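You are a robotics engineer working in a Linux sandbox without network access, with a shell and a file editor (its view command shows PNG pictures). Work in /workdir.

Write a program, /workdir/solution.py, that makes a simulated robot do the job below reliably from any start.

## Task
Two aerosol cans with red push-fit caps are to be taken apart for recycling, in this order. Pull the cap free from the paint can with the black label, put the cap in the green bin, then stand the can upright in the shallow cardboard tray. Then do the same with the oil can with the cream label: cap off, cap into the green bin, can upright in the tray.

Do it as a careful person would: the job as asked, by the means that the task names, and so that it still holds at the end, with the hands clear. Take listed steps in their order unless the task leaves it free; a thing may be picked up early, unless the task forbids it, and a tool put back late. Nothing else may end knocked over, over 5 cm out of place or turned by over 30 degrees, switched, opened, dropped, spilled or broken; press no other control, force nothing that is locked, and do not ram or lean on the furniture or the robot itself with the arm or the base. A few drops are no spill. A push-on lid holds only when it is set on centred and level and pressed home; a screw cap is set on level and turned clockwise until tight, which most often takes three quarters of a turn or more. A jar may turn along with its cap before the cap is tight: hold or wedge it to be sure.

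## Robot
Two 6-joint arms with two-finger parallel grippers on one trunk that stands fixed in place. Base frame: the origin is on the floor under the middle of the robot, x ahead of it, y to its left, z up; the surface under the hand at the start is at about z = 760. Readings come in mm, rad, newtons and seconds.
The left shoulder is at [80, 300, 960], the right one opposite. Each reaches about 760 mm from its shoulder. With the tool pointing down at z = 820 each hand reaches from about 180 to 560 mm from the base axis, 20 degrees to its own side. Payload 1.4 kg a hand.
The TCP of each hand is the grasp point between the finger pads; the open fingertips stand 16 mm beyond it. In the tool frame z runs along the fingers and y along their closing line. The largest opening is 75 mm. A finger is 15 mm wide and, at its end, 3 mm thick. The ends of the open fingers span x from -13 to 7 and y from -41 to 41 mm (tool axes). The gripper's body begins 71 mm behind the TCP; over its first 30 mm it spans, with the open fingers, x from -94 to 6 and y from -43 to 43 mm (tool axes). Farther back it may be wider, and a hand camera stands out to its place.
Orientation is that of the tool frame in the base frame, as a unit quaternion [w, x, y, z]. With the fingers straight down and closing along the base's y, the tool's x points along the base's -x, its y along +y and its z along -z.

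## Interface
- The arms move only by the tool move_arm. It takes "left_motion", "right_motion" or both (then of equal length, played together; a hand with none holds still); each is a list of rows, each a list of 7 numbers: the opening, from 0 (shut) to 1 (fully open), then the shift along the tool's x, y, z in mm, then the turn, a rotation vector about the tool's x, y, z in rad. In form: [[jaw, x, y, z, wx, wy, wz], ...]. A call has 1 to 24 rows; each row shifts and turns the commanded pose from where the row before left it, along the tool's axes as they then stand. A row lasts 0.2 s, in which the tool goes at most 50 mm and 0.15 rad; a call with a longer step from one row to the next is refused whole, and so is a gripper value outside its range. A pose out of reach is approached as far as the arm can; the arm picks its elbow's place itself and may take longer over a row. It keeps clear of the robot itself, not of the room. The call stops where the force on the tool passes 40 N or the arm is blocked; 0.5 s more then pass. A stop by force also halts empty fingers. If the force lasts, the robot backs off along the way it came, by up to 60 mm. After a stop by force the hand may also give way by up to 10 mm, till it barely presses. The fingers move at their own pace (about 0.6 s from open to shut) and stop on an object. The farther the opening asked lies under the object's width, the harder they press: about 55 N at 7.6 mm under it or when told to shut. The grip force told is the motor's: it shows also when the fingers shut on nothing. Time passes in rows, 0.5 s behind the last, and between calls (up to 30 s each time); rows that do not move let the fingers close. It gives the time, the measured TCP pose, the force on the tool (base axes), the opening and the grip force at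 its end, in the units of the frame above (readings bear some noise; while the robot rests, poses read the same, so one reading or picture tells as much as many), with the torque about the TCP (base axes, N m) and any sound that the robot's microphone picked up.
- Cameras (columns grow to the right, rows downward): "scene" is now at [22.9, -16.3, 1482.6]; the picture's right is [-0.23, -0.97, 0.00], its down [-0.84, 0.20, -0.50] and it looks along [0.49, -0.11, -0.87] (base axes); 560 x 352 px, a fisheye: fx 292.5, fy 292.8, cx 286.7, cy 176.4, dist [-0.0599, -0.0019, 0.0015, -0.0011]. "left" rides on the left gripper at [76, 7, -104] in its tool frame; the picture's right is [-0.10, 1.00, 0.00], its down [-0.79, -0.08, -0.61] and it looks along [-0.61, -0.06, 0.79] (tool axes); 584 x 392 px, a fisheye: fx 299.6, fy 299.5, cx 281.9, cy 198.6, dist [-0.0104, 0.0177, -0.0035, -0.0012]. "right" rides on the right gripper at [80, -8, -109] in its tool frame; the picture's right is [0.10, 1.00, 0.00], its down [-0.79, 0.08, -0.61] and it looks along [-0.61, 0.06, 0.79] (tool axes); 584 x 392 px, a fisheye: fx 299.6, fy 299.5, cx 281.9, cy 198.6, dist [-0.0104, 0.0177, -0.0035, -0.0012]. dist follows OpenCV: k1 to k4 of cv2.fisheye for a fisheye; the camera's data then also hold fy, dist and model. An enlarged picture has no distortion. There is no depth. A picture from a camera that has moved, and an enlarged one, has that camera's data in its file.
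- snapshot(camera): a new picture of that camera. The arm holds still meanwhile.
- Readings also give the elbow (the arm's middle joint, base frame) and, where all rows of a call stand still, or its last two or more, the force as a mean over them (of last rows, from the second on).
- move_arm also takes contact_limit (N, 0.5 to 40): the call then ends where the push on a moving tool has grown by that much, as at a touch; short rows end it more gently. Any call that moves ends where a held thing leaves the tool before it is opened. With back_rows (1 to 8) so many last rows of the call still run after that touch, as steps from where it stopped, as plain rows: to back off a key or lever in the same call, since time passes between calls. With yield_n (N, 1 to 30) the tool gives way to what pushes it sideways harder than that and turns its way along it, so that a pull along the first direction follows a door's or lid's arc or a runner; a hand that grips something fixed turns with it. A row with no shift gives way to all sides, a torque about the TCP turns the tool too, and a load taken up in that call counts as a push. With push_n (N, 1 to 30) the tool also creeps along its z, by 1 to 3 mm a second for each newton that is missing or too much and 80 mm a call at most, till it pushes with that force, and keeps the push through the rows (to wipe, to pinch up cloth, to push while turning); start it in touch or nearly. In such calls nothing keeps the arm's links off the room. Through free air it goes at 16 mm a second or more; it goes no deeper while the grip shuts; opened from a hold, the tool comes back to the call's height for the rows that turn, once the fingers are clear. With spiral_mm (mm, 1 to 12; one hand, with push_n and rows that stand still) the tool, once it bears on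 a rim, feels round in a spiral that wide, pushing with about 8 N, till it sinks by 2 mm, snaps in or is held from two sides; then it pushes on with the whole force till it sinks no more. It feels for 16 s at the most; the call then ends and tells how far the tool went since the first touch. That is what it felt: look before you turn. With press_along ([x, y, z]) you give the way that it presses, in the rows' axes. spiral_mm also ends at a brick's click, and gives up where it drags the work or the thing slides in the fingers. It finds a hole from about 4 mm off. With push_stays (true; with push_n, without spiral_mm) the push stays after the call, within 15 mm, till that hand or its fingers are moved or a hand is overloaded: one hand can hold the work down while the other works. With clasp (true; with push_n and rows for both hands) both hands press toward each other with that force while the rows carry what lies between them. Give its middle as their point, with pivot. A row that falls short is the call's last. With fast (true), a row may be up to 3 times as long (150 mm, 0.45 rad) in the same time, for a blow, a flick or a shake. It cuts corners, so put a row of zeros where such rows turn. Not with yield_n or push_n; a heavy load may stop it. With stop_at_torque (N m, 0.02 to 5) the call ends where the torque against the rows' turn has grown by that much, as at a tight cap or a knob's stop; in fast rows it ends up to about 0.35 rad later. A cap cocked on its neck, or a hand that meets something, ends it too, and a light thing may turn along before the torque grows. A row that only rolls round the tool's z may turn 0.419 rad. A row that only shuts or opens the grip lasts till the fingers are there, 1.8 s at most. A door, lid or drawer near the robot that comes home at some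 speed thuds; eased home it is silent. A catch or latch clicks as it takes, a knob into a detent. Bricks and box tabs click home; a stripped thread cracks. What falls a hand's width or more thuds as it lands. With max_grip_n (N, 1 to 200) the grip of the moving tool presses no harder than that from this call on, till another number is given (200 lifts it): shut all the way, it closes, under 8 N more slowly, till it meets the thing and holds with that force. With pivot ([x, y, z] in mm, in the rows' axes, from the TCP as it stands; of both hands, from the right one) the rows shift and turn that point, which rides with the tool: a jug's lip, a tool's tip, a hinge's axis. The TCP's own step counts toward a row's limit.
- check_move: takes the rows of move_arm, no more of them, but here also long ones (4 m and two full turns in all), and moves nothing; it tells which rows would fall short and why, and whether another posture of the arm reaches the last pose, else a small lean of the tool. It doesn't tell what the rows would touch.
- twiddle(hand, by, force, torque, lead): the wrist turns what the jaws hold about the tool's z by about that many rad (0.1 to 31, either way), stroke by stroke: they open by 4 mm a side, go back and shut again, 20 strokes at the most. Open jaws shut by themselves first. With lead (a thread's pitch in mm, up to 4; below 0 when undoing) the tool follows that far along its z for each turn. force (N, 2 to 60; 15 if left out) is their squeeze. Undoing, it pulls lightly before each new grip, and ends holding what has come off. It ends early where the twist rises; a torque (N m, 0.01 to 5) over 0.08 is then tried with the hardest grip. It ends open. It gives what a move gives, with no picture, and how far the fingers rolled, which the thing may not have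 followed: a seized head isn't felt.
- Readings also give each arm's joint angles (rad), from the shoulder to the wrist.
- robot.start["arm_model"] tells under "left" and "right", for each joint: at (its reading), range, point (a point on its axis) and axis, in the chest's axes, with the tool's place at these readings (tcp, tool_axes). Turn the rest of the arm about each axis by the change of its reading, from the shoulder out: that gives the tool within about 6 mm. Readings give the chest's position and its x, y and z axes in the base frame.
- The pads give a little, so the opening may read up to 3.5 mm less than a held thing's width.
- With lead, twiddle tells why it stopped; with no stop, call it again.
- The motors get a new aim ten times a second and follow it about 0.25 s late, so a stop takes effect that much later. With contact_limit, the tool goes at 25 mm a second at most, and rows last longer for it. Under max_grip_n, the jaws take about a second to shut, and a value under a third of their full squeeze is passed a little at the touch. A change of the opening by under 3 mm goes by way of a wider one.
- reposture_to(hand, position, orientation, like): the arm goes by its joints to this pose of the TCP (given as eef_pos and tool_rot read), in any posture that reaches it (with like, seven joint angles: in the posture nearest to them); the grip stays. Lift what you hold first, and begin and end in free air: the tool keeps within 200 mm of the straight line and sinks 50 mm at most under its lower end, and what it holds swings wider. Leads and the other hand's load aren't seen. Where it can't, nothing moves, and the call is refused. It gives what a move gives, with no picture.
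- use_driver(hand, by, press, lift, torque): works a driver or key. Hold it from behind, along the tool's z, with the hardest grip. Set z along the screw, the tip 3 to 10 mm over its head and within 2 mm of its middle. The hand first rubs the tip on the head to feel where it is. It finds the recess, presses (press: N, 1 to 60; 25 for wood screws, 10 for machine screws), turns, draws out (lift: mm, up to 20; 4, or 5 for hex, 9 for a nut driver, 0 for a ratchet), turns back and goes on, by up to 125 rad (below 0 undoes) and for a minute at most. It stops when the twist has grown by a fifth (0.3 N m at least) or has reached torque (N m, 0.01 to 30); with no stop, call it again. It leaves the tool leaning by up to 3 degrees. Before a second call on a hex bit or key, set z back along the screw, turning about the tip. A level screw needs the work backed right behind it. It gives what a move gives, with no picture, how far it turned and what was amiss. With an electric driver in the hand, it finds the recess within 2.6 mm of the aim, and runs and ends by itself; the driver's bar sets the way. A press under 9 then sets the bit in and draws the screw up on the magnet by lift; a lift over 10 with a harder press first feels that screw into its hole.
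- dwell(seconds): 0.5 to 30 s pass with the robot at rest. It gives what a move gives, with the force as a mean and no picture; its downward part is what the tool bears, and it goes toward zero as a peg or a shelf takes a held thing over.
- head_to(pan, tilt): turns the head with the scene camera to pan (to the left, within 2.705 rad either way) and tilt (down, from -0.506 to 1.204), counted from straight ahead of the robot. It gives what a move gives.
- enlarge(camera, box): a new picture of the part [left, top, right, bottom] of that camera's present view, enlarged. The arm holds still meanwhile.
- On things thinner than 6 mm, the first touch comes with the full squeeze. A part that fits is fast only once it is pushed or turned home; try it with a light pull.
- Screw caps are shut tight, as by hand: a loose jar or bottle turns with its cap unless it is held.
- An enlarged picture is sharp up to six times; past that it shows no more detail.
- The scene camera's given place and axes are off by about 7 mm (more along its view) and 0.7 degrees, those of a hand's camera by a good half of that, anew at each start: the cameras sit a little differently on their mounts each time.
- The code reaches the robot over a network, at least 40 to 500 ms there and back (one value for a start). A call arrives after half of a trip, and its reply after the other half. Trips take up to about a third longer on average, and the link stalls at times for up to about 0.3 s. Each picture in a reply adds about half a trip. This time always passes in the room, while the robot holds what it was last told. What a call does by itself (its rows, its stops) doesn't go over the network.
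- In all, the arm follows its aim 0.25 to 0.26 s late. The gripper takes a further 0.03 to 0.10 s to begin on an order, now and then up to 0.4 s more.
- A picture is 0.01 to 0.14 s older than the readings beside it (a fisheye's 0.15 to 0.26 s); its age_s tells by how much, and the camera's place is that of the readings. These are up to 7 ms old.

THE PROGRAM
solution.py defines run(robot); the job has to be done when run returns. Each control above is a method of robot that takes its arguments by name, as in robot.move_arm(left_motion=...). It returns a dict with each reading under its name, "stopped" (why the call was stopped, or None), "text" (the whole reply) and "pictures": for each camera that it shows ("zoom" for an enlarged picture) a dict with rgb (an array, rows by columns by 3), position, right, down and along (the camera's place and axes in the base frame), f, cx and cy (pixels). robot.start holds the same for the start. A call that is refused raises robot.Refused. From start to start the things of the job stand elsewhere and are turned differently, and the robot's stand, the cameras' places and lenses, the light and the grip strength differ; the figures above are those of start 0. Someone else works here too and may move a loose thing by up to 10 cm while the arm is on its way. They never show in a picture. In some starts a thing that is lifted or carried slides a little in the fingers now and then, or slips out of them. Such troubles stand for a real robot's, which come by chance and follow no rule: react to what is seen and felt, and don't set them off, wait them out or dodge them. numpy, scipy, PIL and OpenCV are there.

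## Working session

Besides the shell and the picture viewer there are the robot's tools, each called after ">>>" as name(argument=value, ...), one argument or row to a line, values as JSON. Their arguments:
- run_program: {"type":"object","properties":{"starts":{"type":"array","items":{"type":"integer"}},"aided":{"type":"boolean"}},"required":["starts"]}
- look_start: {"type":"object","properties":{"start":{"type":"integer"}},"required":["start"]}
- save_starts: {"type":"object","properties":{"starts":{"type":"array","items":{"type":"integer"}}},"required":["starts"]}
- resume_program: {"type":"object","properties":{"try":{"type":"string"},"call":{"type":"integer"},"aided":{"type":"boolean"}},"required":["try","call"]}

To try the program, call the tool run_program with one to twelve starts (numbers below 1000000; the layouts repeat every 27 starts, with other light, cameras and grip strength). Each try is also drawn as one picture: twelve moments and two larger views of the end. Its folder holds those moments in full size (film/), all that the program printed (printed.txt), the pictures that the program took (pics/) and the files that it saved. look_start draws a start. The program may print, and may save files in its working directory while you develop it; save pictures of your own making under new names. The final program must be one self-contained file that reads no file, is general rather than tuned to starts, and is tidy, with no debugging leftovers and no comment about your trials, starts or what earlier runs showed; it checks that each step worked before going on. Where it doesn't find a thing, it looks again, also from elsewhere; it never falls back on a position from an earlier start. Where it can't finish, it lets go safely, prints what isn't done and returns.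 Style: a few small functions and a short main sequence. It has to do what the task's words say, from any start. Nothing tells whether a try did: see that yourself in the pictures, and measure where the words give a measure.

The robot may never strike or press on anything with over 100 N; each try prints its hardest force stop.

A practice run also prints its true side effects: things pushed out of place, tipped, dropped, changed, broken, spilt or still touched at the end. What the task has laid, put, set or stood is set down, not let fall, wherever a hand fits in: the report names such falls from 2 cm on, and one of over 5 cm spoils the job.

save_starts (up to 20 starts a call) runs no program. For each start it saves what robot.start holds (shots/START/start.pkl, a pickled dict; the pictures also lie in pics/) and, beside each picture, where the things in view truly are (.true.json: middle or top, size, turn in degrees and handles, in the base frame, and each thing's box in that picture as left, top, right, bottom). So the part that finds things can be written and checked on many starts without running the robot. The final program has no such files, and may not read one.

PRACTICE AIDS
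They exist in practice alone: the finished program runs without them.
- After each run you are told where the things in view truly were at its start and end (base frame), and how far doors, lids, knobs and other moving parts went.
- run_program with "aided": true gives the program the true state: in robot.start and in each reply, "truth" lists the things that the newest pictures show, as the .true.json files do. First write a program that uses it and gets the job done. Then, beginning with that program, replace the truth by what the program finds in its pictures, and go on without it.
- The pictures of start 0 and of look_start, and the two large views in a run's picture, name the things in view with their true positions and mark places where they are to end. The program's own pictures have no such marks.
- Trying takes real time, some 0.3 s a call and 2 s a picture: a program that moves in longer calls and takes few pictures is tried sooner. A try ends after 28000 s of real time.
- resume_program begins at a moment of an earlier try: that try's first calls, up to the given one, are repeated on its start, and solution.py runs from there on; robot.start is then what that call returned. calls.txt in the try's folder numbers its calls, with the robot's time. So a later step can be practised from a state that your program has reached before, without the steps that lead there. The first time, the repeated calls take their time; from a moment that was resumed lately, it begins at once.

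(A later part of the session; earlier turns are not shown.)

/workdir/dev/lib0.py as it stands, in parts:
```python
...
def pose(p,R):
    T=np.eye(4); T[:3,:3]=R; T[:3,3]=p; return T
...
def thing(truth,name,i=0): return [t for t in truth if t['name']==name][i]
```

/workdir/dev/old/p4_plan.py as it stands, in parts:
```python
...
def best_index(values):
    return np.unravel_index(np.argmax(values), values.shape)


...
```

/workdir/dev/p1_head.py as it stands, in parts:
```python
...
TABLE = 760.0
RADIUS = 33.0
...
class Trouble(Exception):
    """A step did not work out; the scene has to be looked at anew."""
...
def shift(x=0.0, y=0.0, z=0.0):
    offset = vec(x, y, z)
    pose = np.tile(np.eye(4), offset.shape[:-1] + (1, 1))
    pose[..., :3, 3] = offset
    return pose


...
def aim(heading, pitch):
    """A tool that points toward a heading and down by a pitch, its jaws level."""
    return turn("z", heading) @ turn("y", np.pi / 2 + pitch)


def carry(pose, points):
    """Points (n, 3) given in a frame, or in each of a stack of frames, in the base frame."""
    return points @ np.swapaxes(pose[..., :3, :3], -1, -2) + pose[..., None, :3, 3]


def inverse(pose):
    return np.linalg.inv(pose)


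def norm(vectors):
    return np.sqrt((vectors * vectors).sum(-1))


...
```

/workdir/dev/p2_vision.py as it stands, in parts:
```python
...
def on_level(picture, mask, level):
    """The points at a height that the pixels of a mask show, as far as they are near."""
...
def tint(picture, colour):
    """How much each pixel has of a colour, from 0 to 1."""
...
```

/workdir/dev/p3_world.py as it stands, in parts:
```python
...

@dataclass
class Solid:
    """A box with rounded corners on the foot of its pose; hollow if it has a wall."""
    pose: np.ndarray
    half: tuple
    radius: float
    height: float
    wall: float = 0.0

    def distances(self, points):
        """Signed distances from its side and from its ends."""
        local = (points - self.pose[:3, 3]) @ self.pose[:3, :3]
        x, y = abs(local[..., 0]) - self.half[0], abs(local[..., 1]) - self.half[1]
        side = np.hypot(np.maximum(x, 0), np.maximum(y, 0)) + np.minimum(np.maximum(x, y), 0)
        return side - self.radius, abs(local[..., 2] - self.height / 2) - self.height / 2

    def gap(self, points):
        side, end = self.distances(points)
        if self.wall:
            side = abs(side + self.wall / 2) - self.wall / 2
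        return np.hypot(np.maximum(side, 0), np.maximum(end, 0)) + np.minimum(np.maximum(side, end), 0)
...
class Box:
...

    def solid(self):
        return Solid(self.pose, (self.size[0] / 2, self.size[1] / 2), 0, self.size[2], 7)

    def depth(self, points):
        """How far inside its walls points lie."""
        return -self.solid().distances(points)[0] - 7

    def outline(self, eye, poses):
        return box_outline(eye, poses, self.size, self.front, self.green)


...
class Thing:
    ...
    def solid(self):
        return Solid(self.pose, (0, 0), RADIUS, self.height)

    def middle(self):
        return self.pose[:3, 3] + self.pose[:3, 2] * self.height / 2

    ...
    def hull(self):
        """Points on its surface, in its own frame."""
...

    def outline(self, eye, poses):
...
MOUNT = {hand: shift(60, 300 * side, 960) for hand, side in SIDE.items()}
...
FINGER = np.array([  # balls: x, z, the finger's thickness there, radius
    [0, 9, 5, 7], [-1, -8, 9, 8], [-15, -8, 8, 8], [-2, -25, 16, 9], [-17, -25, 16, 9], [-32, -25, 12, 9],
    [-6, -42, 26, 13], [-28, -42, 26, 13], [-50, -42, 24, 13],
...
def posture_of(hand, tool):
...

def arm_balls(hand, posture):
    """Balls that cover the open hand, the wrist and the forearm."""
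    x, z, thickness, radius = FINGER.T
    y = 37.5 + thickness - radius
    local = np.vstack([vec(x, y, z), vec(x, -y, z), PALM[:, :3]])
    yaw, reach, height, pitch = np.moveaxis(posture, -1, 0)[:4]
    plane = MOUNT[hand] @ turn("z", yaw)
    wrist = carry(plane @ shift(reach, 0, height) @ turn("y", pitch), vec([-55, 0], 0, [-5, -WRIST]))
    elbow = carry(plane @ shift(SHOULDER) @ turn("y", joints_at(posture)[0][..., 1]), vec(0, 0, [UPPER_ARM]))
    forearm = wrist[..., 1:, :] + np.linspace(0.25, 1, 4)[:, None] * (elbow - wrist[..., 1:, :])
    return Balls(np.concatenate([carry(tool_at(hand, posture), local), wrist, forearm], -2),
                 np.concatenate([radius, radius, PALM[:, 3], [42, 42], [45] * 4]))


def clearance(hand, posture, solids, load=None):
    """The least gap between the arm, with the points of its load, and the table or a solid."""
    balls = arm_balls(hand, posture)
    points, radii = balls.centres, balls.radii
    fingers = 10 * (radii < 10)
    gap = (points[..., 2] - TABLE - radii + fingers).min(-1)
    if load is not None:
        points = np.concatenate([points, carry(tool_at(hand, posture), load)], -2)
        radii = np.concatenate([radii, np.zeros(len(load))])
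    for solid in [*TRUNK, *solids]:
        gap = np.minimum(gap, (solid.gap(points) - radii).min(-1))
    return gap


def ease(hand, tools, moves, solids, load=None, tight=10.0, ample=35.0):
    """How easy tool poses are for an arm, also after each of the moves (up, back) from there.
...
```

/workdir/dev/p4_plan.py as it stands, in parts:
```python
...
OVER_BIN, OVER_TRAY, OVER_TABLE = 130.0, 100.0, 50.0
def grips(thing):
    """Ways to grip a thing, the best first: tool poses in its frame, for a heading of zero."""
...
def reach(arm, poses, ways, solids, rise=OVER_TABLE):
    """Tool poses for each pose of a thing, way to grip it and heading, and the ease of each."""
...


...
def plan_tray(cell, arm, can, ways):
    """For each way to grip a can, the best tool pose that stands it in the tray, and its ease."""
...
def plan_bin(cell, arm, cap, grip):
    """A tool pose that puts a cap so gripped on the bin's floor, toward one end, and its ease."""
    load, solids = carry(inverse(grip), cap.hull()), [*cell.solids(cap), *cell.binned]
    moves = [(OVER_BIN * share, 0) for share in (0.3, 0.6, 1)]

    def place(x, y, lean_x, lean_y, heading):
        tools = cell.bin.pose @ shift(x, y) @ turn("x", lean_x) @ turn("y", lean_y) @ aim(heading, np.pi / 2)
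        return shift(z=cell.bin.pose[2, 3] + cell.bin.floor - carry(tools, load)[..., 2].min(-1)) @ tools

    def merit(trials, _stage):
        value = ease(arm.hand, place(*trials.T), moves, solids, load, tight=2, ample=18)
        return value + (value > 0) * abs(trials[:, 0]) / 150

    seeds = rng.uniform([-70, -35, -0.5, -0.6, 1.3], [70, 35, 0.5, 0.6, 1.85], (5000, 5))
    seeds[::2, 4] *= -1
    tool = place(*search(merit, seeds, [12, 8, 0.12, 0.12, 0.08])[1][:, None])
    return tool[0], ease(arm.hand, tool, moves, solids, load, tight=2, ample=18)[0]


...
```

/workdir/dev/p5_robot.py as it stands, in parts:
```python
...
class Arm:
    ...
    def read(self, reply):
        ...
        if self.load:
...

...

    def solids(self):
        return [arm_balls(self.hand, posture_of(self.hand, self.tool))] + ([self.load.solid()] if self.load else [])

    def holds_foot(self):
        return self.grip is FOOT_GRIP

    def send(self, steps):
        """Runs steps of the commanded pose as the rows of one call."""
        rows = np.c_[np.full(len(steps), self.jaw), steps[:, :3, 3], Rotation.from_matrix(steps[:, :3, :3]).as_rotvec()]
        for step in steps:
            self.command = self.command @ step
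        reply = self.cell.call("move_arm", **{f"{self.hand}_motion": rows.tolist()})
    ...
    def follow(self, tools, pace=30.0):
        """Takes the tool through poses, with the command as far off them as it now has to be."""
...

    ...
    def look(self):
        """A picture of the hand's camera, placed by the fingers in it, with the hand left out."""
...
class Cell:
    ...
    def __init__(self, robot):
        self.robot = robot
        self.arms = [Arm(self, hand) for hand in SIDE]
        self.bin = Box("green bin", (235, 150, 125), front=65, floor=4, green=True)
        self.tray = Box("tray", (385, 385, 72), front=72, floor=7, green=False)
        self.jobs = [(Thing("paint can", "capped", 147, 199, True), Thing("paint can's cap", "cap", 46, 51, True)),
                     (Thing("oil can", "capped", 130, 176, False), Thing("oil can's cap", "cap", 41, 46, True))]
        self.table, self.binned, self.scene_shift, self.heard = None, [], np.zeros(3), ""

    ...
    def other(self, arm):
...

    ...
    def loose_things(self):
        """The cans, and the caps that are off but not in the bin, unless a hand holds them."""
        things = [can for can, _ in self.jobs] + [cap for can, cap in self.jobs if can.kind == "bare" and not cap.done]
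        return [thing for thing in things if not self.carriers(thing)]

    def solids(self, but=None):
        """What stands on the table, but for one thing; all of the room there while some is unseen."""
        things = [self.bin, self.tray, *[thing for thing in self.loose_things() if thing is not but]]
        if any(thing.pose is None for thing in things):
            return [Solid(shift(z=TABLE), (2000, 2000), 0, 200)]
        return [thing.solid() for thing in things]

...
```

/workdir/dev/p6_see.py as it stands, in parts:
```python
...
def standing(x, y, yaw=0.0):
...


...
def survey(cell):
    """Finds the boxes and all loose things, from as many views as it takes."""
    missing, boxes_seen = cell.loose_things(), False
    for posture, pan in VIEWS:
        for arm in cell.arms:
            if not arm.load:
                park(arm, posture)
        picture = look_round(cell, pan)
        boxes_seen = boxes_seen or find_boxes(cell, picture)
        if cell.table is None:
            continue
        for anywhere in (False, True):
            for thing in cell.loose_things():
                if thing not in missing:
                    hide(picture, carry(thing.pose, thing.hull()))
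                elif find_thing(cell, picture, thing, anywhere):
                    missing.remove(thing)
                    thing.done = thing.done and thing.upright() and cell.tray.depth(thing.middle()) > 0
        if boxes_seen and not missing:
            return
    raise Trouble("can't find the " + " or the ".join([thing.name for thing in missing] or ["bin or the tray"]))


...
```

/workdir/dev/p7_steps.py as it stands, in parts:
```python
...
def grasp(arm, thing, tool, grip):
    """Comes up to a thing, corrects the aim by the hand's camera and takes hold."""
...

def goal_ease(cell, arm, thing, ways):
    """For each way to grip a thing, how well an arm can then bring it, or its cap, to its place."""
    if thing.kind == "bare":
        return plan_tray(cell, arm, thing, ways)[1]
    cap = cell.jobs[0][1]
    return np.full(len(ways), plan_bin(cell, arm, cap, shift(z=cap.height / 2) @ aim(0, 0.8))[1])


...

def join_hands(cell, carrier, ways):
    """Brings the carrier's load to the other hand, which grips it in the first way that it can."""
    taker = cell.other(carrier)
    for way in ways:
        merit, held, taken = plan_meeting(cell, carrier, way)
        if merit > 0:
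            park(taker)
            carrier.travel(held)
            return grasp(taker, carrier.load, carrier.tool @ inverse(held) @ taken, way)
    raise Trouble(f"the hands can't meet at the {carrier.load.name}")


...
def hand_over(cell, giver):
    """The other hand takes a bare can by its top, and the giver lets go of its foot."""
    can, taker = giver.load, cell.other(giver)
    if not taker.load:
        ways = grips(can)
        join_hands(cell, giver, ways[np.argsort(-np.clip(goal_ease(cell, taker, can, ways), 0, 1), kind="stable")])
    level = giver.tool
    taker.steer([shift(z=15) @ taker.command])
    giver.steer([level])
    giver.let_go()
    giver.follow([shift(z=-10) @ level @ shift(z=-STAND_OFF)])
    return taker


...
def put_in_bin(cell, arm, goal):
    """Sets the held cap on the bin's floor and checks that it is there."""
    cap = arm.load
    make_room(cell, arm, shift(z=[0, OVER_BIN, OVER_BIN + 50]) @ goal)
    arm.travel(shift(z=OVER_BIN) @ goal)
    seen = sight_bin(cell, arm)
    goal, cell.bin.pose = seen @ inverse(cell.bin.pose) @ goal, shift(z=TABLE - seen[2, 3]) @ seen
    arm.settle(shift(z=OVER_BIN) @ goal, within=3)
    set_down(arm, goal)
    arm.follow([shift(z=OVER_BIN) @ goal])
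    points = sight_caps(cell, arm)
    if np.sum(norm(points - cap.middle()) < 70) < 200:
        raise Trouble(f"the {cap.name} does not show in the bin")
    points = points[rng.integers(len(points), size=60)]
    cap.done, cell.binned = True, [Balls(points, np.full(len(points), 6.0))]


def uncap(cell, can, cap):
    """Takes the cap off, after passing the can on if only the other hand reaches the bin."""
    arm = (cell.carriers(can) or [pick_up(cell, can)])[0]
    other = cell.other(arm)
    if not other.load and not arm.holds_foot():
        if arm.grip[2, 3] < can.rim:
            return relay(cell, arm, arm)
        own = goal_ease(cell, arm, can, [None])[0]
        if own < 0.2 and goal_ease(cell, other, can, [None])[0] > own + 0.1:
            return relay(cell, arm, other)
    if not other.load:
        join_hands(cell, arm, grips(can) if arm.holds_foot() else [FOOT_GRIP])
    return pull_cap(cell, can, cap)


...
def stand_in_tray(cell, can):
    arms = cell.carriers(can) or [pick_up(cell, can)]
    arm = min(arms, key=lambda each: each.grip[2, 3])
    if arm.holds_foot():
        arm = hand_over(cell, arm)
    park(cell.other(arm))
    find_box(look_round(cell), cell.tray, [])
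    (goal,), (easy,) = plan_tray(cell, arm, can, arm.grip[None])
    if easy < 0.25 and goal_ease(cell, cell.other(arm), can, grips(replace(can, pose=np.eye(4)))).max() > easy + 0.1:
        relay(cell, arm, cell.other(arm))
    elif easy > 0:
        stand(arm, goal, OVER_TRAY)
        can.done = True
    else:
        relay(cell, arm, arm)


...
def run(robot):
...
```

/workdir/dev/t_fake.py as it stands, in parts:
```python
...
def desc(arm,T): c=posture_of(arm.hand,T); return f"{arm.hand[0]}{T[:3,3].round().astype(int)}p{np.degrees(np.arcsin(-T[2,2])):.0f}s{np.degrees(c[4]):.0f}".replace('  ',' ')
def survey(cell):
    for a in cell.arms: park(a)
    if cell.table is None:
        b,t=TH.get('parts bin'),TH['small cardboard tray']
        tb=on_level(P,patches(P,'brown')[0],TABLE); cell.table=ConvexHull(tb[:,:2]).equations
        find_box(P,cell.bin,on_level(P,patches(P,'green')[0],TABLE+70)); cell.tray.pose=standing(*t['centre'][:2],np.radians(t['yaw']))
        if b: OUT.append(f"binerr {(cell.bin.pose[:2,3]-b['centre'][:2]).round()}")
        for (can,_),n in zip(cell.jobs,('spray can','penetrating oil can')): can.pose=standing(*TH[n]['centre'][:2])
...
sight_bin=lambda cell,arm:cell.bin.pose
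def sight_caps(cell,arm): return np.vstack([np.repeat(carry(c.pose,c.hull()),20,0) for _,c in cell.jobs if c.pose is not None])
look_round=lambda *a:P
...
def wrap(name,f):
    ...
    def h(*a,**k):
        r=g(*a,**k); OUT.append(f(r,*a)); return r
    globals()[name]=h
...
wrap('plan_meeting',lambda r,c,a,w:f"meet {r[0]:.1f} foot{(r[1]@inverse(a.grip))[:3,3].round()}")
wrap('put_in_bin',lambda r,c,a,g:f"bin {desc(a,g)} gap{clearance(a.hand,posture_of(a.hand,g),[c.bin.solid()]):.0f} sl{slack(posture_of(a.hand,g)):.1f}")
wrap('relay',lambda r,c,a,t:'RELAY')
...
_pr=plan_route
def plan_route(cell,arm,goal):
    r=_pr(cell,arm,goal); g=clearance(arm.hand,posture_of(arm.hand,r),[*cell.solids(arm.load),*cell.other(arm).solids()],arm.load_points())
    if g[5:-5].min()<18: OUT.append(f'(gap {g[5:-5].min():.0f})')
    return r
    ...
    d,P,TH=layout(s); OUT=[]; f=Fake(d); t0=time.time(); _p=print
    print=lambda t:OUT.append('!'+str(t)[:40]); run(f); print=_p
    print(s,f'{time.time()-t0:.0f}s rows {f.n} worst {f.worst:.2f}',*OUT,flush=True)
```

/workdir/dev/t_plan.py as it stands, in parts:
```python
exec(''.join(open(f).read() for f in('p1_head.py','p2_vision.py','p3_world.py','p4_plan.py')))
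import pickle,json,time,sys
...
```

```bash
cd /workdir/dev
python - <<'E'
def sub(f,a,b,n=1):
    s=open(f).read(); assert s.count(a)>=1,(f,a); open(f,'w').write(s.replace(a,b))
sub('p4_plan.py','''    """A tool pose that puts a cap so gripped on the bin's floor, toward one end, and its ease."""
    load, solids = carry(inverse(grip), cap.hull()), [*cell.solids(cap), *cell.binned]
    moves = [(OVER_BIN * share, 0) for share in (0.3, 0.6, 1)]
''','''    """A tool pose that puts a cap so gripped on the bin's floor, and its ease. The first cap
    goes to the arm's own end, to leave room for the second."""
    load, solids = carry(inverse(grip), cap.hull()), cell.solids(cap)
    moves = [(OVER_BIN * share, 0) for share in (0.3, 0.6, 1)]
    own_end = np.sign((inverse(cell.bin.pose) @ MOUNT[arm.hand])[0, 3]) * (not any(each.done for _, each in cell.jobs))
''')
sub('p4_plan.py',"return value + (value > 0) * abs(trials[:, 0]) / 150","return value + (value > 0) * (1 + own_end * trials[:, 0] / 120)")
sub('p5_robot.py','''        """The cans, and the caps that are off but not in the bin, unless a hand holds them."""
        things = [can for can, _ in self.jobs] + [cap for can, cap in self.jobs if can.kind == "bare" and not cap.done]
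''','''        """The cans, and the caps that are off, unless a hand holds them."""
        things = [can for can, _ in self.jobs] + [cap for can, cap in self.jobs if can.kind == "bare"]
''')
sub('p5_robot.py','self.table, self.binned, self.scene_shift, self.heard = None, [], np.zeros(3), ""','self.table, self.scene_shift, self.heard = None, np.zeros(3), ""')
sub('p6_see.py','missing, boxes_seen = cell.loose_things(), False','missing, boxes_seen = [thing for thing in cell.loose_things() if not (thing.kind == "cap" and thing.done)], False')
s=open('p6_see.py').read(); a=s.index('def sight_caps')
open('p6_see.py','w').write(s[:a]+'''def sight_cap(cell, arm, cap):
    """Finds a cap in the bin as the red there that no other cap accounts for."""
    picture = arm.look()
    points = on_level(picture, (tint(picture, "red") > 0.5) & (picture["hidden"] == 0), TABLE + 35)
    points = points[cell.bin.depth(points) > 0]
    for _, each in cell.jobs:
        points = points[norm(points - each.middle()) > 45] if each.done else points
    if len(points) < 300:
        raise Trouble(f"the {cap.name} does not show in the bin")
    return standing(*np.median(points, 0)[:2])
''')
s=open('p7_steps.py').read(); a=s.index('    points = sight_caps'); b=s.index('def uncap')
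s=s[:a]+'''    cap.pose, cap.done = sight_cap(cell, arm, cap), True


'''+s[b:]
a=s.index('def goal_ease'); b=s.index('def join_hands')
s=s[:a]+'''def bin_ease(cell, arm):
    """How well an arm reaches into the bin, from 0 to 1."""
    cap = cell.jobs[0][1]
    return np.clip(plan_bin(cell, arm, replace(cap), shift(z=cap.height / 2) @ aim(0, 0.8))[1] / 0.25, 0, 1)


def tray_ease(cell, arm, can):
    """For each way to grip a bare can, how well an arm then reaches into the tray, from 0 to 1."""
    return np.clip(plan_tray(cell, arm, can, grips(replace(can, kind="bare")))[1] / 0.6, 0, 1)


def onward_ease(cell, arm, thing):
    """How well an arm can do all that is still to be done with a thing."""
    if thing.kind == "bare":
        return tray_ease(cell, arm, thing)[:, None]
    return bin_ease(cell, arm) + (0.5 * tray_ease(cell, arm, thing).max() if thing.kind == "capped" else 0)


def pick_up(cell, thing):
    """Lifts a thing with the free hand that suits it and its goal best."""
    ways, plans = grips(thing), []
    for arm in cell.arms:
        tools, eases = reach(arm, thing.pose, ways, cell.solids(thing))
        if not arm.load and eases.max() > 0:
            near = 1 - norm(thing.middle() - MOUNT[arm.hand][:3, 3]) / 1000
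            merits = (eases > 0) * (6 * np.minimum(eases, 0.3) + eases + near + 2 * onward_ease(cell, arm, thing))
            best = best_index(merits)
            plans.append((merits[best], arm, tools[best], ways[best[0]]))
    if not plans:
        raise Trouble(f"no free hand can grip the {thing.name}")
    _, arm, tool, grip = max(plans, key=lambda plan: plan[0])
    grasp(arm, thing, tool, grip)
    arm.follow([shift(z=OVER_TABLE + 15) @ arm.tool])
    return arm


'''+s[b:]
s=s.replace('''        ways = grips(can)
        join_hands(cell, giver, ways[np.argsort(-np.clip(goal_ease(cell, taker, can, ways), 0, 1), kind="stable")])''','''        join_hands(cell, giver, grips(can)[np.argsort(-tray_ease(cell, taker, can), kind="stable")])''')
s=s.replace('''        own = goal_ease(cell, arm, can, [None])[0]
        if own < 0.2 and goal_ease(cell, other, can, [None])[0] > own + 0.1:''','''        if bin_ease(cell, arm) < 0.5 * bin_ease(cell, other):''')
s=s.replace('''    if easy < 0.25 and goal_ease(cell, cell.other(arm), can, grips(replace(can, pose=np.eye(4)))).max() > easy + 0.1:''','''    if easy < 0.25 * tray_ease(cell, cell.other(arm), can).max():''')
open('p7_steps.py','w').write(s)
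sub('t_fake.py',"def sight_caps(cell,arm): return np.vstack([np.repeat(carry(c.pose,c.hull()),20,0) for _,c in cell.jobs if c.pose is not None])","def sight_cap(cell,arm,cap): return standing(*cap.middle()[:2])")
sub('t_fake.py',"OUT.append(f(r,*a)); return r","OUT.append(f(r,*a)); assert len(OUT)<22,OUT; return r")
sub('t_fake.py',"run(f); print=_p","\n    try: run(f)\n    except AssertionError: OUT.append('LOOP')\n    print=_p")
sub('t_fake.py',"OUT.append('!'+str(t)[:40]); ","OUT.append('!'+str(t)[:40].replace('Both caps are in the bin and both cans s','ok'))")
E
export OMP_NUM_THREADS=1; (python t_fake.py 0 1 2 3 4 5 6 7 8 9 10 11 12 > f1.txt 2>&1 & python t_fake.py 13 14 15 16 17 18 19 20 21 22 23 24 25 26 > f2.txt 2>&1; wait); cat f1.txt f2.txt
```

```text
0 27s rows 755 worst 0.29 (gap -2) binerr [19. -0.] 
  pick r[ 431 -304 1000]p50s0 meet 3.3 foot[ 409. -179.  903.] bin r[441 -54 803]p63s-26 gap9 sl1.6 meet 3.4 foot[454. 175. 930.] stand r[ 705 -217 888]p25s1 sl1.9 in65 
  pick l[443 337 977]p50s2 meet 3.6 foot[404. 350. 874.] bin l[445 42 797]p72s16 gap7 sl1.5 meet 3.4 foot[602. -54. 913.] stand l[685 25 871]p15s-39 sl1.0 in65 !ok
1 33s rows 875 worst 0.13 binerr [17. 12.] 
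  pick r[ 233 -194 1000]p60s-19 meet 2.7 foot[ 237. -152.  882.] bin r[389 -70 797]p72s-18 gap9 sl2.0 meet 3.3 foot[ 515. -180.  984.] stand r[ 654 -485 888]p35s1 sl1.7 in66 
  pick l[663 193 977]p30s2 stand l[550 75 912]p30s10 sl4.0 in66 RELAY !no clear way for the right arm 
  pick r[550 75 977]p30s20 meet 3.3 foot[ 292. -220.  927.] bin r[477 -64 801]p67s22 gap9 sl1.4 meet 3.4 foot[559.  62. 881.] stand r[ 690 -348 871]p35s-4 sl1.6 in66 !ok
2 34s rows 836 worst 0.12 binerr [ 5. -5.] 
  pick r[ 477 -221 1000]p50s-2 meet 3.3 foot[ 438. -231.  891.] bin r[ 431 -111 805]p61s-28 gap10 sl2.4 meet 3.4 foot[ 599. -119.  898.] stand r[ 649 -138 888]p35s24 sl1.6 in65 
  pick l[581 230 977]p50s-0 meet 3.4 foot[454. 228. 884.] !no clear way for the right arm !no clear way for the right arm !no clear way for the right arm !no clear way for the right arm !no clear way for the right arm !no clear way for the right arm bin l[429 -22 796]p71s12 gap8 sl1.6 meet 3.2 foot[483. 117. 932.] stand l[475 175 864]p35s1 sl3.1 in-282 RELAY !no clear way for the right arm !Not done
3 28s rows 767 worst 0.15 
  pick r[ 490 -426 1000]p50s0 meet 2.9 foot[398. -82. 901.] bin r[ 339 -170 802]p65s-25 gap9 sl4.2 meet 3.5 foot[419.  43. 932.] stand r[ 676 -247 888]p35s3 sl1.8 in65 
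  pick l[461 182 977]p50s0 stand l[450 175 912]p50s1 sl4.6 in65 RELAY 
  pick l[450 175 977]p50s1 meet 3.6 foot[440. 241. 872.] bin l[362 -89 796]p71s5 gap4 sl1.7 meet 3.5 foot[549.  -2. 894.] stand l[679 -4 871]p15s3 sl1.6 in65 !ok
4 34s rows 868 worst 0.12 binerr [20. -2.] 
  pick r[ 374 -166 1000]p50s1 meet 3.6 foot[ 338. -266.  872.] bin r[393 79 800]p67s-15 gap9 sl1.5 meet 3.4 foot[557. -83. 943.] stand r[630 -20 888]p25s-2 sl2.2 in65 
  pick l[502 309 977]p50s-1 meet 3.5 foot[430. 285. 921.] stand l[ 425 -100 782]p50s31 sl1.7 in-49 RELAY 
  pick l[ 425 -100 848]p45s35 stand l[ 425 -100 783]p45s35 sl2.0 in-49 RELAY 
  pick l[ 425 -100 848]p45s35 bin l[404 -53 803]p33s56 gap12 sl1.6 meet 3.4 foot[532. -60. 878.] stand l[650 220 871]p35s-16 sl2.3 in65 !ok
5 27s rows 762 worst 0.13 
  pick r[ 491 -541 1000]p50s-2 meet 2.8 foot[340. -80. 930.] bin r[ 400 -218 804]p62s-26 gap9 sl4.5 meet 3.6 foot[455.  16. 886.] stand r[ 662 -278 888]p35s22 sl1.9 in66 
  pick r[541 153 977]p20s-13 meet 3.6 foot[524.  76. 873.] bin r[ 407 -119 802]p65s-1 gap9 sl4.5 meet 3.5 foot[461.  54. 906.] stand r[680 -58 871]p15s-45 sl1.1 in66 !ok
6 30s rows 810 worst 0.13 binerr [ 1. -2.] 
  pick r[ 481 -251 1000]p50s1 meet 3.4 foot[ 453. -234.  891.] bin r[ 436 -102 803]p65s-25 gap9 sl1.9 meet 3.3 foot[452. 104. 932.] stand r[ 687 -297 888]p35s-0 sl1.6 in65 
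  pick l[589 256 977]p50s-2 stand l[525 200 912]p50s-3 sl3.4 in65 RELAY !no clear way for the right arm 
  pick r[525 200 977]p20s-18 meet 3.5 foot[457. 128. 916.] bin r[455 -6 802]p65s-7 gap9 sl2.6 meet 3.5 foot[447. 130. 913.] stand r[ 667 -158 871]p35s19 sl1.6 in65 !ok
7 30s rows 743 worst 0.12 binerr [ 0. -8.] 
  pick l[ 680 139 1000]p30s-2 meet 3.5 foot[567. 125. 874.] bin l[363 318 805]p65s22 gap11 sl3.8 meet 3.6 foot[563. 116. 873.] stand l[574 626 888]p35s16 sl1.9 in65 
  pick l[206 566 977]p50s-11 meet 3.3 foot[478. 112. 874.] stand l[500 100 782]p50s32 sl3.1 in-296 RELAY 
  pick l[500 100 848]p45s40 bin l[428 240 800]p58s7 gap2 sl3.2 meet 3.5 foot[603.  44. 874.] stand l[490 571 871]p35s-9 sl4.5 in65 !ok
8 26s rows 697 worst 0.15 binerr [ 6. -8.] 
  pick r[ 308 -563 1000]p50s-1 meet 3.3 foot[343. -47. 913.] bin r[ 341 -182 805]p61s23 gap9 sl3.2 meet 3.5 foot[347. -42. 922.] stand r[ 651 -507 888]p35s3 sl1.6 in66 
  pick r[458 12 977]p50s1 meet 3.5 foot[374. -39. 899.] bin r[ 369 -280 797]p69s-8 gap8 sl3.3 meet 3.6 foot[413. -33. 889.] stand r[ 678 -368 871]p35s14 sl1.7 in66 !ok
9 27s rows 776 worst 0.16 binerr [11. -5.] 
  pick r[ 487 -458 1000]p50s-3 meet 3.3 foot[ 394. -295.  896.] bin r[ 388 -172 804]p62s-28 gap9 sl3.7 meet 3.6 foot[540.  61. 883.] stand r[ 665 -208 888]p35s15 sl1.8 in65 
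  pick l[387 106 977]p50s-1 meet 3.5 foot[420. 265. 875.] bin l[399 -90 798]p73s-1 gap6 sl1.2 meet 3.3 foot[403. 251. 890.] stand l[637 31 871]p35s1 sl1.5 in65 !ok
10 29s rows 733 worst 0.12 binerr [-9.  3.] 
  pick r[ 395 -459 1000]p50s1 meet 3.3 foot[328. -61. 924.] bin r[ 351 -282 803]p65s-20 gap10 sl3.2 meet 3.5 foot[328. -40. 941.] stand r[ 660 -155 888]p35s18 sl1.6 in65 
  pick r[425 55 977]p50s3 meet 3.6 foot[436. -24. 874.] bin r[ 350 -187 797]p69s5 gap5 sl3.2 meet 3.6 foot[444. -22. 877.] stand r[585 -88 871]p35s-36 sl2.2 in65 !ok
11 40s rows 731 worst 0.30 (gap -1) binerr [ -2. -12.] 
  pick r[ 364 -223 1000]p50s1 meet 3.6 foot[ 398. -274.  873.] bin r[375 91 800]p68s-14 gap10 sl1.5 meet 3.4 foot[ 403. -257.  875.] stand r[642 -72 888]p35s3 sl1.6 in66 
  pick l[501 397 977]p50s3 meet 3.1 foot[388.  62. 925.] stand l[ 425 -100 782]p50s31 sl1.7 in-37 RELAY 
  pick l[ 425 -100 848]p45s35 stand l[ 425 -100 783]p45s35 sl2.0 in-36 RELAY 
  pick l[ 425 -100 848]p45s35 stand l[ 425 -100 783]p45s35 sl2.0 in-36 RELAY 
  pick l[ 425 -100 848]p45s35 stand l[ 425 -100 783]p45s35 sl2.0 in-41 RELAY 
  pick l[ 425 -100 848]p45s35 stand l[ 425 -100 783]p45s35 sl2.0 in-48 LOOP
12 37s rows 737 worst 0.14 binerr [5. 5.] 
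  pick r[ 536 -138 1000]p50s-2 meet 3.5 foot[ 466. -261.  873.] bin r[404 87 801]p66s-18 gap9 sl1.5 meet 3.4 foot[623.  -1. 946.] stand r[620 43 888]p15s39 sl1.6 in65 
  pick l[459 427 977]p50s-1 meet 3.4 foot[375. 328. 889.] stand l[ 400 -125 782]p50s20 sl2.3 in-81 RELAY 
  pick l[ 400 -125 848]p45s22 stand l[ 400 -125 783]p45s22 sl2.7 in-90 RELAY 
  pick l[ 400 -125 848]p45s22 stand l[ 400 -125 783]p45s22 sl2.7 in-90 RELAY 
  pick l[ 400 -125 848]p45s22 stand l[ 400 -125 783]p45s22 sl2.7 in-114 RELAY 
  pick l[ 400 -125 848]p45s22 stand l[ 400 -125 783]p45s22 sl2.7 in-116 RELAY LOOP
13 27s rows 733 worst 0.10 binerr [ 8. -1.] 
  pick r[ 414 -401 1000]p50s-0 meet 3.3 foot[309. -93. 894.] bin r[ 416 -169 803]p65s-24 gap9 sl3.3 meet 3.5 foot[418.  74. 919.] stand r[ 680 -270 888]p35s5 sl1.7 in65 
  pick r[498 199 977]p20s-10 meet 3.6 foot[513. 108. 874.] bin r[431 -73 803]p68s-4 gap9 sl3.7 meet 3.5 foot[516.  90. 875.] stand r[ 663 -110 871]p35s29 sl1.0 in45 !ok
14 37s rows 762 worst 0.13 binerr [-4. -3.] 
  pick r[ 344 -201 1000]p50s-3 meet 3.6 foot[ 355. -222.  873.] bin r[472 51 803]p63s19 gap8 sl1.5 meet 3.3 foot[ 345. -113.  909.] stand r[ 673 -385 888]p35s8 sl1.8 in65 
  pick l[612 214 977]p50s1 meet 3.0 foot[323.  -1. 927.] stand l[325 -75 782]p50s-1 sl4.7 in-118 RELAY 
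  pick l[325 -75 848]p45s-1 stand l[325 -75 783]p45s-1 sl4.2 in-109 RELAY 
  pick l[325 -75 848]p45s-1 stand l[325 -75 783]p45s-1 sl4.2 in-110 RELAY 
  pick l[325 -75 848]p45s-1 stand l[325 -75 783]p45s-1 sl4.2 in-109 RELAY 
  pick l[325 -75 848]p45s-1 stand l[325 -75 783]p45s-1 sl4.2 in-112 RELAY LOOP
15 28s rows 730 worst 0.29 (gap -11) (gap -1) binerr [11.  3.] 
  pick r[ 411 -249 1000]p50s-0 meet 3.4 foot[ 385. -228.  879.] bin r[373  8 803]p64s-26 gap9 sl1.8 meet 3.4 foot[539.  -4. 940.] stand r[ 650 -149 888]p35s2 sl2.0 in66 
  pick l[428 333 977]p50s2 stand l[400 250 912]p50s0 sl3.3 in66 RELAY 
  pick l[400 250 977]p50s0 meet 3.3 foot[369. 226. 923.] bin l[364 112 800]p64s26 gap5 sl3.8 meet 3.4 foot[565. 130. 927.] stand l[644 94 871]p35s-20 sl1.6 in65 !ok
16 20s rows 654 worst 0.06 binerr [8. 6.] 
  pick r[ 337 -168 1000]p50s-1 meet 3.6 foot[ 317. -159.  873.] bin r[550 28 805]p57s18 gap5 sl1.4 meet 3.4 foot[ 441. -193.  874.] stand r[ 680 -283 888]p35s-2 sl1.8 in65 
  pick l[779 334 977]p20s-3 meet 3.3 foot[ 429. -110.  914.] !no free place on the table for the oil c !no free place on the table for the oil c !no free place on the table for the oil c !no free place on the table for the oil c !no free place on the table for the oil c !no free place on the table for the oil c !no free place on the table for the oil c !Not done
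17 28s rows 778 worst 0.13 binerr [16.  0.] 
  pick r[ 570 -270 1000]p50s-3 meet 3.2 foot[ 416. -228.  907.] bin r[ 397 -103 804]p63s-26 gap10 sl3.0 meet 3.5 foot[549.  95. 885.] stand r[720 -97 888]p15s18 sl1.3 in65 
  pick l[356 144 977]p50s3 meet 3.5 foot[408. 119. 920.] stand l[425 175 782]p50s-35 sl4.3 in-15 RELAY 
  pick l[425 175 848]p45s-40 bin l[398 -14 799]p70s16 gap6 sl2.0 meet 3.5 foot[583.  21. 892.] stand l[665 137 871]p35s15 sl1.6 in65 !ok
18 28s rows 744 worst 0.12 binerr [11.  5.] 
  pick r[ 437 -199 1000]p50s1 meet 3.5 foot[ 398. -187.  897.] bin r[443 -61 804]p63s-27 gap9 sl1.5 meet 3.3 foot[ 461. -179.  940.] stand r[ 660 -131 888]p35s8 sl1.6 in66 
  pick l[435 201 977]p50s-1 meet 3.4 foot[372. 181. 917.] bin l[440 37 796]p69s18 gap7 sl1.8 meet 3.2 foot[428. 169. 920.] stand l[640 109 871]p35s-6 sl2.1 in66 !ok
19 20s rows 629 worst 0.16 (gap 15) binerr [2. 7.] 
  pick r[ 413 -241 1000]p50s-1 meet 3.6 foot[ 448. -259.  873.] bin r[484 42 802]p65s-4 gap9 sl1.4 meet 3.2 foot[ 528. -126.  979.] stand r[670 -74 888]p25s4 sl1.9 in65 
  pick l[550 218 977]p40s-47 meet 3.4 foot[479. 220. 948.] !no free place on the table for the oil c !no free place on the table for the oil c !no free place on the table for the oil c !no free place on the table for the oil c !no free place on the table for the oil c !no free place on the table for the oil c !no free place on the table for the oil c !Not done
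20 36s rows 747 worst 0.14 binerr [13.  0.] 
  pick r[ 359 -81 1000]p50s3 meet 3.5 foot[ 403. -215.  872.] bin r[446 77 801]p65s-5 gap9 sl1.4 meet 3.3 foot[525. -84. 991.] stand r[ 695 -121 888]p25s0 sl1.6 in66 
  pick l[466 378 977]p50s-2 meet 3.2 foot[358. 354. 918.] stand l[ 375 -125 782]p50s10 sl3.0 in-26 RELAY 
  pick l[ 375 -125 848]p45s11 stand l[ 375 -125 783]p45s11 sl3.4 in-34 RELAY 
  pick l[ 375 -125 848]p45s11 stand l[ 375 -125 783]p45s11 sl3.4 in-43 RELAY 
  pick l[ 375 -125 848]p45s11 stand l[ 375 -125 783]p45s11 sl3.4 in-45 RELAY 
  pick l[ 375 -125 848]p45s11 stand l[ 375 -125 783]p45s11 sl3.4 in-51 RELAY LOOP
21 37s rows 751 worst 0.08 binerr [-21.  15.] 
  pick r[ 515 -90 1000]p50s-1 meet 3.5 foot[ 425. -242.  873.] bin r[361 152 801]p65s-10 gap8 sl1.3 meet 3.4 foot[ 456. -220.  874.] stand r[570 37 888]p35s-1 sl2.0 in66 
  pick l[318 476 977]p50s-2 meet 3.2 foot[327.  20. 931.] stand l[350 -75 782]p50s3 sl4.4 in-72 RELAY 
  pick l[350 -75 848]p60s2 stand l[350 -75 783]p60s2 sl3.4 in-91 RELAY 
  pick l[350 -75 848]p60s30 stand l[350 -75 783]p60s2 sl3.4 in-89 RELAY 
  pick l[350 -75 848]p60s2 stand l[350 -75 783]p60s2 sl3.4 in-99 RELAY 
  pick l[350 -75 848]p60s11 stand l[350 -75 783]p60s2 sl3.4 in-98 RELAY LOOP
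22 27s rows 734 worst 0.09 binerr [8. 6.] 
  pick r[ 464 -359 1000]p50s0 meet 3.3 foot[ 412. -238.  875.] (gap 11) bin r[427 -12 803]p64s-24 gap9 sl1.5 meet 3.4 foot[ 484. -130.  928.] stand r[ 652 -109 888]p35s-2 sl1.7 in65 
  pick l[506 281 977]p50s2 meet 3.2 foot[422. 202. 928.] bin l[415 91 798]p64s26 gap4 sl2.5 meet 3.5 foot[ 487. -140.  906.] stand l[707 125 871]p25s-10 sl1.4 in65 !ok
23 27s rows 719 worst 0.25 binerr [6. 1.] 
  pick r[ 495 -218 1000]p50s-2 meet 3.6 foot[ 464. -291.  876.] bin r[411 -1 804]p64s-25 gap10 sl1.5 meet 3.5 foot[612.  -0. 944.] stand r[ 714 -113 888]p15s0 sl1.8 in65 
  pick l[470 238 977]p50s24 meet 3.4 foot[382. 225. 914.] bin l[381 101 800]p66s24 gap7 sl2.5 meet 3.5 foot[580.  12. 898.] stand l[644 117 871]p35s-22 sl1.7 in65 !ok
24 30s rows 816 worst 0.16 binerr [ 2. -7.] 
  pick r[ 399 -431 1000]p50s-2 meet 3.1 foot[ 359. -329.  888.] bin r[ 477 -177 803]p64s-17 gap10 sl3.2 meet 3.6 foot[447.  52. 904.] stand r[ 689 -270 888]p35s5 sl1.5 in65 
  pick r[550 201 977]p20s3 meet 3.5 foot[593.  26. 873.] bin r[446 -88 803]p67s8 gap7 sl3.3 meet 3.5 foot[503.  65. 871.] stand r[475 75 864]p35s-45 sl1.7 in-205 RELAY !no clear way for the left arm 
  pick l[475 75 929]p15s28 stand l[714 -11 871]p15s2 sl0.7 in45 !ok
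25 28s rows 742 worst 0.09 binerr [ 8. -7.] 
  pick r[ 480 -367 1000]p50s1 meet 3.0 foot[ 337. -281.  892.] bin r[ 434 -109 803]p64s-25 gap10 sl2.6 meet 3.5 foot[612. -39. 909.] stand r[ 683 -137 888]p25s28 sl1.6 in66 
  pick l[556 281 977]p50s2 meet 3.5 foot[433. 321. 876.] bin l[432 -19 795]p69s15 gap5 sl1.6 meet 3.3 foot[613.  45. 950.] stand l[726 106 871]p15s0 sl1.5 in65 !ok
26 26s rows 753 worst 0.17 binerr [ 5. -9.] 
  pick r[ 445 -393 1000]p50s-2 meet 3.2 foot[ 339. -101.  918.] bin r[ 354 -211 804]p61s-24 gap9 sl3.5 meet 3.5 foot[ 501. -134.  894.] stand r[623 -79 888]p35s26 sl1.7 in66 
  pick l[367 209 977]p50s0 meet 3.6 foot[388. 256. 872.] bin l[ 334 -126 796]p69s17 gap6 sl1.3 meet 3.4 foot[422. 207. 894.] stand l[669 136 871]p35s-1 sl1.6 in66 !ok
```

```bash
cd /workdir/dev
cat > sub.py <<'E'
def sub(f,a,b):
    s=open(f).read(); assert s.count(a)>=1,(f,a); open(f,'w').write(s.replace(a,b))
def between(f,a,b,new):
    s=open(f).read(); i=s.index(a); j=s.index(b,i) if b else len(s); open(f,'w').write(s[:i]+new+s[j:])
E
python - <<'E'
from sub import *
between('p3_world.py','@dataclass\nclass Solid','@dataclass\nclass Balls','''@dataclass
class Solid:
    """A block with rounded corners on the foot of its pose."""
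    pose: np.ndarray
    half: tuple
    radius: float
    height: float

    def gap(self, points):
        x, y, z = np.tensordot(self.pose[:3, :3], points - self.pose[:3, 3], (0, -1)).astype(np.float32)
        side = outside(abs(x) - self.half[0], abs(y) - self.half[1]) - self.radius
        return outside(side, abs(z - self.height / 2) - self.height / 2)


def outside(first, second):
    """The signed distance from a corner, given those from its two faces."""
    return np.sqrt(np.maximum(first, 0) ** 2 + np.maximum(second, 0) ** 2) + np.minimum(np.maximum(first, second), 0)


''')
between('p3_world.py','    def solid(self):\n        return Solid(self.pose, (self.size','    def outline(self, eye, poses):\n        return box','''    def solids(self):
        x, y, height = self.size[0] / 2, self.size[1] / 2, self.size[2]
        return [Solid(self.pose @ shift(x - 3), (3, y), 0, self.front), Solid(self.pose @ shift(3 - x), (3, y), 0, height),
                *[Solid(self.pose @ shift(y=side * (y - 3)), (x, 3), 0, height) for side in (1, -1)]]

    def depth(self, points):
        """How far inside its walls points lie."""
        local = (points - self.pose[:3, 3]) @ self.pose[:3, :3]
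        return (np.array(self.size[:2]) / 2 - 6 - abs(local[..., :2])).min(-1)

''')
sub('p3_world.py','''    def solid(self):
        return Solid(self.pose, (0, 0), RADIUS, self.height)''','''    def solids(self):
        return [Solid(self.pose, (0, 0), RADIUS, self.height)]''')
sub('p5_robot.py','([self.load.solid()] if self.load else [])','(self.load.solids() if self.load else [])')
sub('p5_robot.py','return [thing.solid() for thing in things]','return [solid for thing in things for solid in thing.solids()]')
between('p3_world.py','    [0, 9, 5, 7]','PALM =','''    [0, 9, 4, 7], [-1, -8, 7, 8], [-15, -8, 7, 8], [-2, -25, 13, 9], [-17, -25, 13, 9], [-32, -25, 12, 9],
    [-6, -42, 22, 13], [-28, -42, 22, 13], [-50, -42, 22, 13],
    *[[x, -57, 28, 14] for x in (-7, -27, -47, -66, -85)]], float)
''')
sub('p3_world.py','''def arm_balls(hand, posture):
    """Balls that cover the open hand, the wrist and the forearm."""''','''def arm_balls(hand, posture, opening=75):
    """Balls that cover the hand, the wrist and the forearm."""''')
sub('p3_world.py','y = 37.5 + thickness - radius','y = opening / 2 + thickness - radius')
sub('p3_world.py','''    balls = arm_balls(hand, posture)
    points''','''    balls = arm_balls(hand, posture, 75 if load is None else 65)
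    points''')
sub('p4_plan.py',"goes to the arm's own end","goes toward one end")
sub('p4_plan.py','''    own_end = np.sign((inverse(cell.bin.pose) @ MOUNT[arm.hand])[0, 3]) * (not any(each.done for _, each in cell.jobs))
''','''    first = not any(each.done for _, each in cell.jobs)
''')
sub('p4_plan.py',"(1 + own_end * trials[:, 0] / 120)","(1 + first * abs(trials[:, 0]) / 120)")
sub('t_fake.py',"[c.bin.solid()]):.0f}","c.solids(TH and [k for _,k in c.jobs if k.done][-1]),np.zeros((1,3))):.0f} x{(inverse(c.bin.pose)@g)[0,3]:.0f}")
sub('t_fake.py','''if b: OUT.append(f"binerr {(cell.bin.pose[:2,3]-b['centre'][:2]).round()}")''','''if b: OUT.append(f"yaw {(np.degrees(np.arctan2(*cell.bin.pose[1::-1,0]))-b['yaw'])%360:.0f}")''')
sub('t_fake.py',"    r=_pr(cell,arm,goal);","""    try: r=_pr(cell,arm,goal)
    except Trouble:
        c=posture_of(arm.hand,arm.tool); OUT.append(f"[{desc(arm,arm.tool)} {c} {[int(clearance(arm.hand,c,[k])) for k in [*cell.solids(arm.load),*cell.other(arm).solids()]]} goal {clearance(arm.hand,posture_of(arm.hand,goal),cell.other(arm).solids()):.0f}]"); raise
    pass;""")
sub('t_fake.py',"len(OUT)<22","len(OUT)<17")
E
export OMP_NUM_THREADS=1; (python t_fake.py 1 2 4 6 11 12  > f1.txt 2>&1 & python t_fake.py 14 16 19 20 21 24 > f2.txt 2>&1; wait); cat f1.txt f2.txt
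```

```text
1 29s rows 859 worst 0.13 yaw 270 
  pick r[ 233 -194 1000]p60s-19 meet 2.8 foot[ 254. -138.  886.] bin r[469 -21 800]p68s-20 gap10 x60 sl1.5 meet 3.5 foot[553.  43. 900.] stand r[ 654 -485 888]p35s1 sl1.7 in66 
  pick l[663 193 977]p30s2 meet 2.8 foot[463.  69. 979.] bin l[393 -72 802]p69s-1 gap12 x-32 sl1.8 meet 3.3 foot[601.  94. 935.] stand l[600 50 864]p35s-37 sl1.5 in-165 RELAY 
  pick r[600 50 929]p35s-1 stand r[ 690 -348 871]p35s-4 sl1.6 in66 !ok
2 28s rows 858 worst 0.12 yaw 270 
  pick r[ 477 -221 1000]p50s-2 meet 3.5 foot[ 454. -222.  897.] [l[ 66 595 1086]p42s0 [  1.55 200.   270.     2.3    0.     0.  ] [118, 118, 118, 118, 118, 118, 118, 118, 118, 118, 118] goal 62] !no clear way for the left arm meet 3.3 foot[ 437. -233.  904.] bin r[ 425 -279 806]p67s-17 gap12 x224 sl4.6 meet 3.4 foot[ 449. -236.  914.] stand r[ 649 -138 888]p35s24 sl1.6 in67 
  pick l[581 230 977]p50s-0 meet 3.3 foot[409. 239. 889.] bin l[429 -22 797]p72s11 gap9 x-33 sl1.5 meet 3.3 foot[457. 112. 934.] stand l[450 175 864]p35s2 sl2.6 in-298 RELAY [r[ 66 -595 1086]p42s-0 [ -1.55 200.   270.     2.3   -0.     0.  ] [118, 118, 118, 118, 118, 118, 118, 118, 118, 118, 118, 118, 118] goal -14] !no clear way for the right arm 
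  pick r[450 175 929]p15s-60 LOOP
4 24s rows 771 worst 0.12 yaw 271 
  pick l[ 374 -166 1000]p40s0 meet 3.3 foot[302.  51. 932.] bin l[386 226 805]p65s20 gap-2 x116 sl4.2 meet 3.5 foot[500. -77. 883.] stand l[630 -20 888]p15s53 sl0.9 in66 
  pick l[502 309 977]p50s-1 meet 3.3 foot[269. 236. 891.] bin l[390 92 797]p72s10 gap9 x-18 sl4.0 meet 3.5 foot[437. -77. 912.] stand l[650 220 871]p35s-16 sl2.3 in66 !ok
6 28s rows 863 worst 0.13 yaw 271 
  pick r[ 481 -251 1000]p50s1 meet 3.4 foot[ 435. -233.  893.] bin r[458  8 802]p67s-5 gap10 x62 sl2.2 meet 3.5 foot[474. 115. 905.] stand r[ 687 -297 888]p35s-0 sl1.6 in66 
  pick l[589 256 977]p50s-2 meet 3.5 foot[452. 307. 872.] bin l[436 -84 799]p66s-3 gap8 x-33 sl1.4 meet 3.3 foot[445. 230. 884.] stand l[450 225 864]p35s3 sl2.4 in-303 RELAY [r[ 66 -595 1086]p42s0 [ -1.55 200.   270.     2.3    0.    -0.  ] [118, 118, 118, 118, 118, 118, 118, 118, 118, 118, 118, 118, 118] goal -13] !no clear way for the right arm 
  pick r[450 225 929]p25s-6 stand r[ 667 -158 871]p25s21 sl2.3 in66 !ok
11 24s rows 711 worst 0.30 (gap -18) yaw 270 
  pick r[ 364 -223 1000]p50s1 meet 3.6 foot[ 391. -237.  873.] bin r[401 -64 801]p65s-21 gap6 x184 sl3.2 meet 3.5 foot[458. -52. 916.] stand r[642 -72 888]p35s3 sl1.6 in67 
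  pick l[501 397 977]p50s3 meet 3.2 foot[420. 172. 932.] bin l[366 126 797]p72s12 gap9 x-9 sl4.6 meet 3.5 foot[442. -60. 906.] stand l[668 150 871]p35s-18 sl1.5 in66 !ok
12 29s rows 749 worst 0.14 yaw 270 
  pick r[ 536 -138 1000]p50s-2 stand r[ 525 -150 935]p50s-1 sl2.9 in999 RELAY 
  pick r[ 525 -150 1000]p50s-1 meet 3.5 foot[ 421. -283.  881.] bin r[390 48 800]p69s-20 gap10 x54 sl1.6 meet 3.5 foot[628. -28. 909.] stand r[620 43 888]p15s39 sl1.6 in66 
  pick l[459 427 977]p50s-1 meet 3.3 foot[462. 264. 911.] bin l[417 133 797]p72s1 gap9 x-35 sl4.0 meet 3.5 foot[530. -50. 888.] stand l[640 283 871]p35s2 sl2.8 in66 !ok
14 29s rows 878 worst 0.13 yaw 271 
  pick r[ 344 -201 1000]p50s-3 meet 3.6 foot[ 346. -236.  872.] bin r[515 130 806]p54s-21 gap5 x65 sl0.8 meet 3.3 foot[ 381. -289.  876.] stand r[ 673 -385 888]p35s8 sl1.8 in66 
  pick l[612 214 977]p50s1 meet 3.0 foot[326.  -5. 925.] bin l[435 74 797]p72s-9 gap9 x-32 sl2.9 meet 3.4 foot[508. -70. 896.] stand l[ 500 -125 864]p35s27 sl1.6 in-112 RELAY [r[ 66 -595 1086]p42s0 [ -1.55 200.   270.     2.3    0.    -0.  ] [118, 118, 118, 118, 118, 118, 118, 118, 118, 118, 118, 118, 118] goal -19] !no clear way for the right arm 
  pick r[ 500 -125 929]p35s2 stand r[ 596 -322 871]p35s-22 sl3.6 in66 !ok
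16 27s rows 874 worst 0.06 yaw 270 
  pick r[ 337 -168 1000]p50s-1 meet 3.6 foot[ 317. -169.  872.] bin r[568 44 805]p55s20 gap4 x19 sl0.9 meet 3.4 foot[ 428. -146.  893.] stand r[ 680 -283 888]p35s-2 sl1.8 in66 
  pick l[779 334 977]p20s-3 meet 3.3 foot[392. -52. 915.] bin l[488 32 802]p64s-18 gap8 x-52 sl1.4 meet 3.5 foot[409. -83. 920.] stand l[ 400 -100 864]p15s13 sl2.7 in-135 RELAY 
  pick r[ 400 -100 929]p35s11 stand r[ 615 -207 871]p35s-32 sl2.5 in66 !ok
19 25s rows 765 worst 0.16 (gap -0) yaw 269 
  pick l[ 413 -241 1000]p20s1 meet 3.4 foot[ 491. -101.  894.] bin l[487 -6 806]p64s7 gap12 x60 sl1.7 meet 3.5 foot[ 469. -128.  910.] stand l[670 106 888]p35s17 sl1.1 in66 
  pick l[550 218 977]p40s-47 meet 3.3 foot[470. 205. 947.] bin l[484 85 799]p70s10 gap11 x-32 sl2.1 meet 3.5 foot[ 522. -138.  875.] stand l[650 186 871]p25s-55 sl1.1 in47 !ok
20 24s rows 753 worst 0.14 yaw 269 
  pick l[ 359 -81 1000]p50s3 meet 3.1 foot[328.  99. 899.] bin l[ 441 -105 802]p61s5 gap15 x202 sl1.5 meet 3.5 foot[505. -99. 877.] stand l[629 109 888]p35s18 sl2.0 in67 
  pick l[466 378 977]p50s-2 meet 3.3 foot[358. 331. 881.] bin l[442 50 797]p72s8 gap9 x48 sl2.5 meet 3.5 foot[ 494. -115.  895.] stand l[758 167 871]p15s-26 sl0.7 in46 !ok
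21 25s rows 763 worst 0.08 yaw 89 
  pick r[ 515 -90 1000]p50s-1 meet 3.5 foot[ 450. -238.  873.] bin r[358 234 806]p55s1 gap5 x62 sl1.2 meet 3.4 foot[ 524. -198.  873.] stand r[570 37 888]p35s-1 sl2.0 in66 
  pick l[318 476 977]p50s-2 meet 3.1 foot[361. 116. 923.] bin l[358 138 797]p71s10 gap9 x-34 sl4.2 meet 3.5 foot[466. -26. 882.] stand l[670 217 871]p35s-24 sl1.6 in66 !ok
24 29s rows 865 worst 0.16 yaw 270 
  pick r[ 399 -431 1000]p50s-2 meet 3.2 foot[ 360. -327.  876.] bin r[ 489 -244 804]p63s-18 gap-2 x113 sl3.5 meet 3.6 foot[484.  66. 893.] stand r[ 689 -270 888]p35s-3 sl1.5 in66 
  pick l[550 201 977]p50s3 meet 3.6 foot[477. 268. 873.] [r[ 66 -595 1086]p42s0 [ -1.55 200.   270.     2.3    0.     0.  ] [118, 118, 118, 118, 118, 118, 118, 118, 118, 118, 118, 118] goal 46] !no clear way for the right arm meet 3.4 foot[430. 269. 873.] bin l[ 459 -138 802]p59s0 gap6 x3 sl1.2 meet 3.2 foot[448. 271. 892.] stand l[714 -11 871]p15s2 sl0.7 in47 !ok
```

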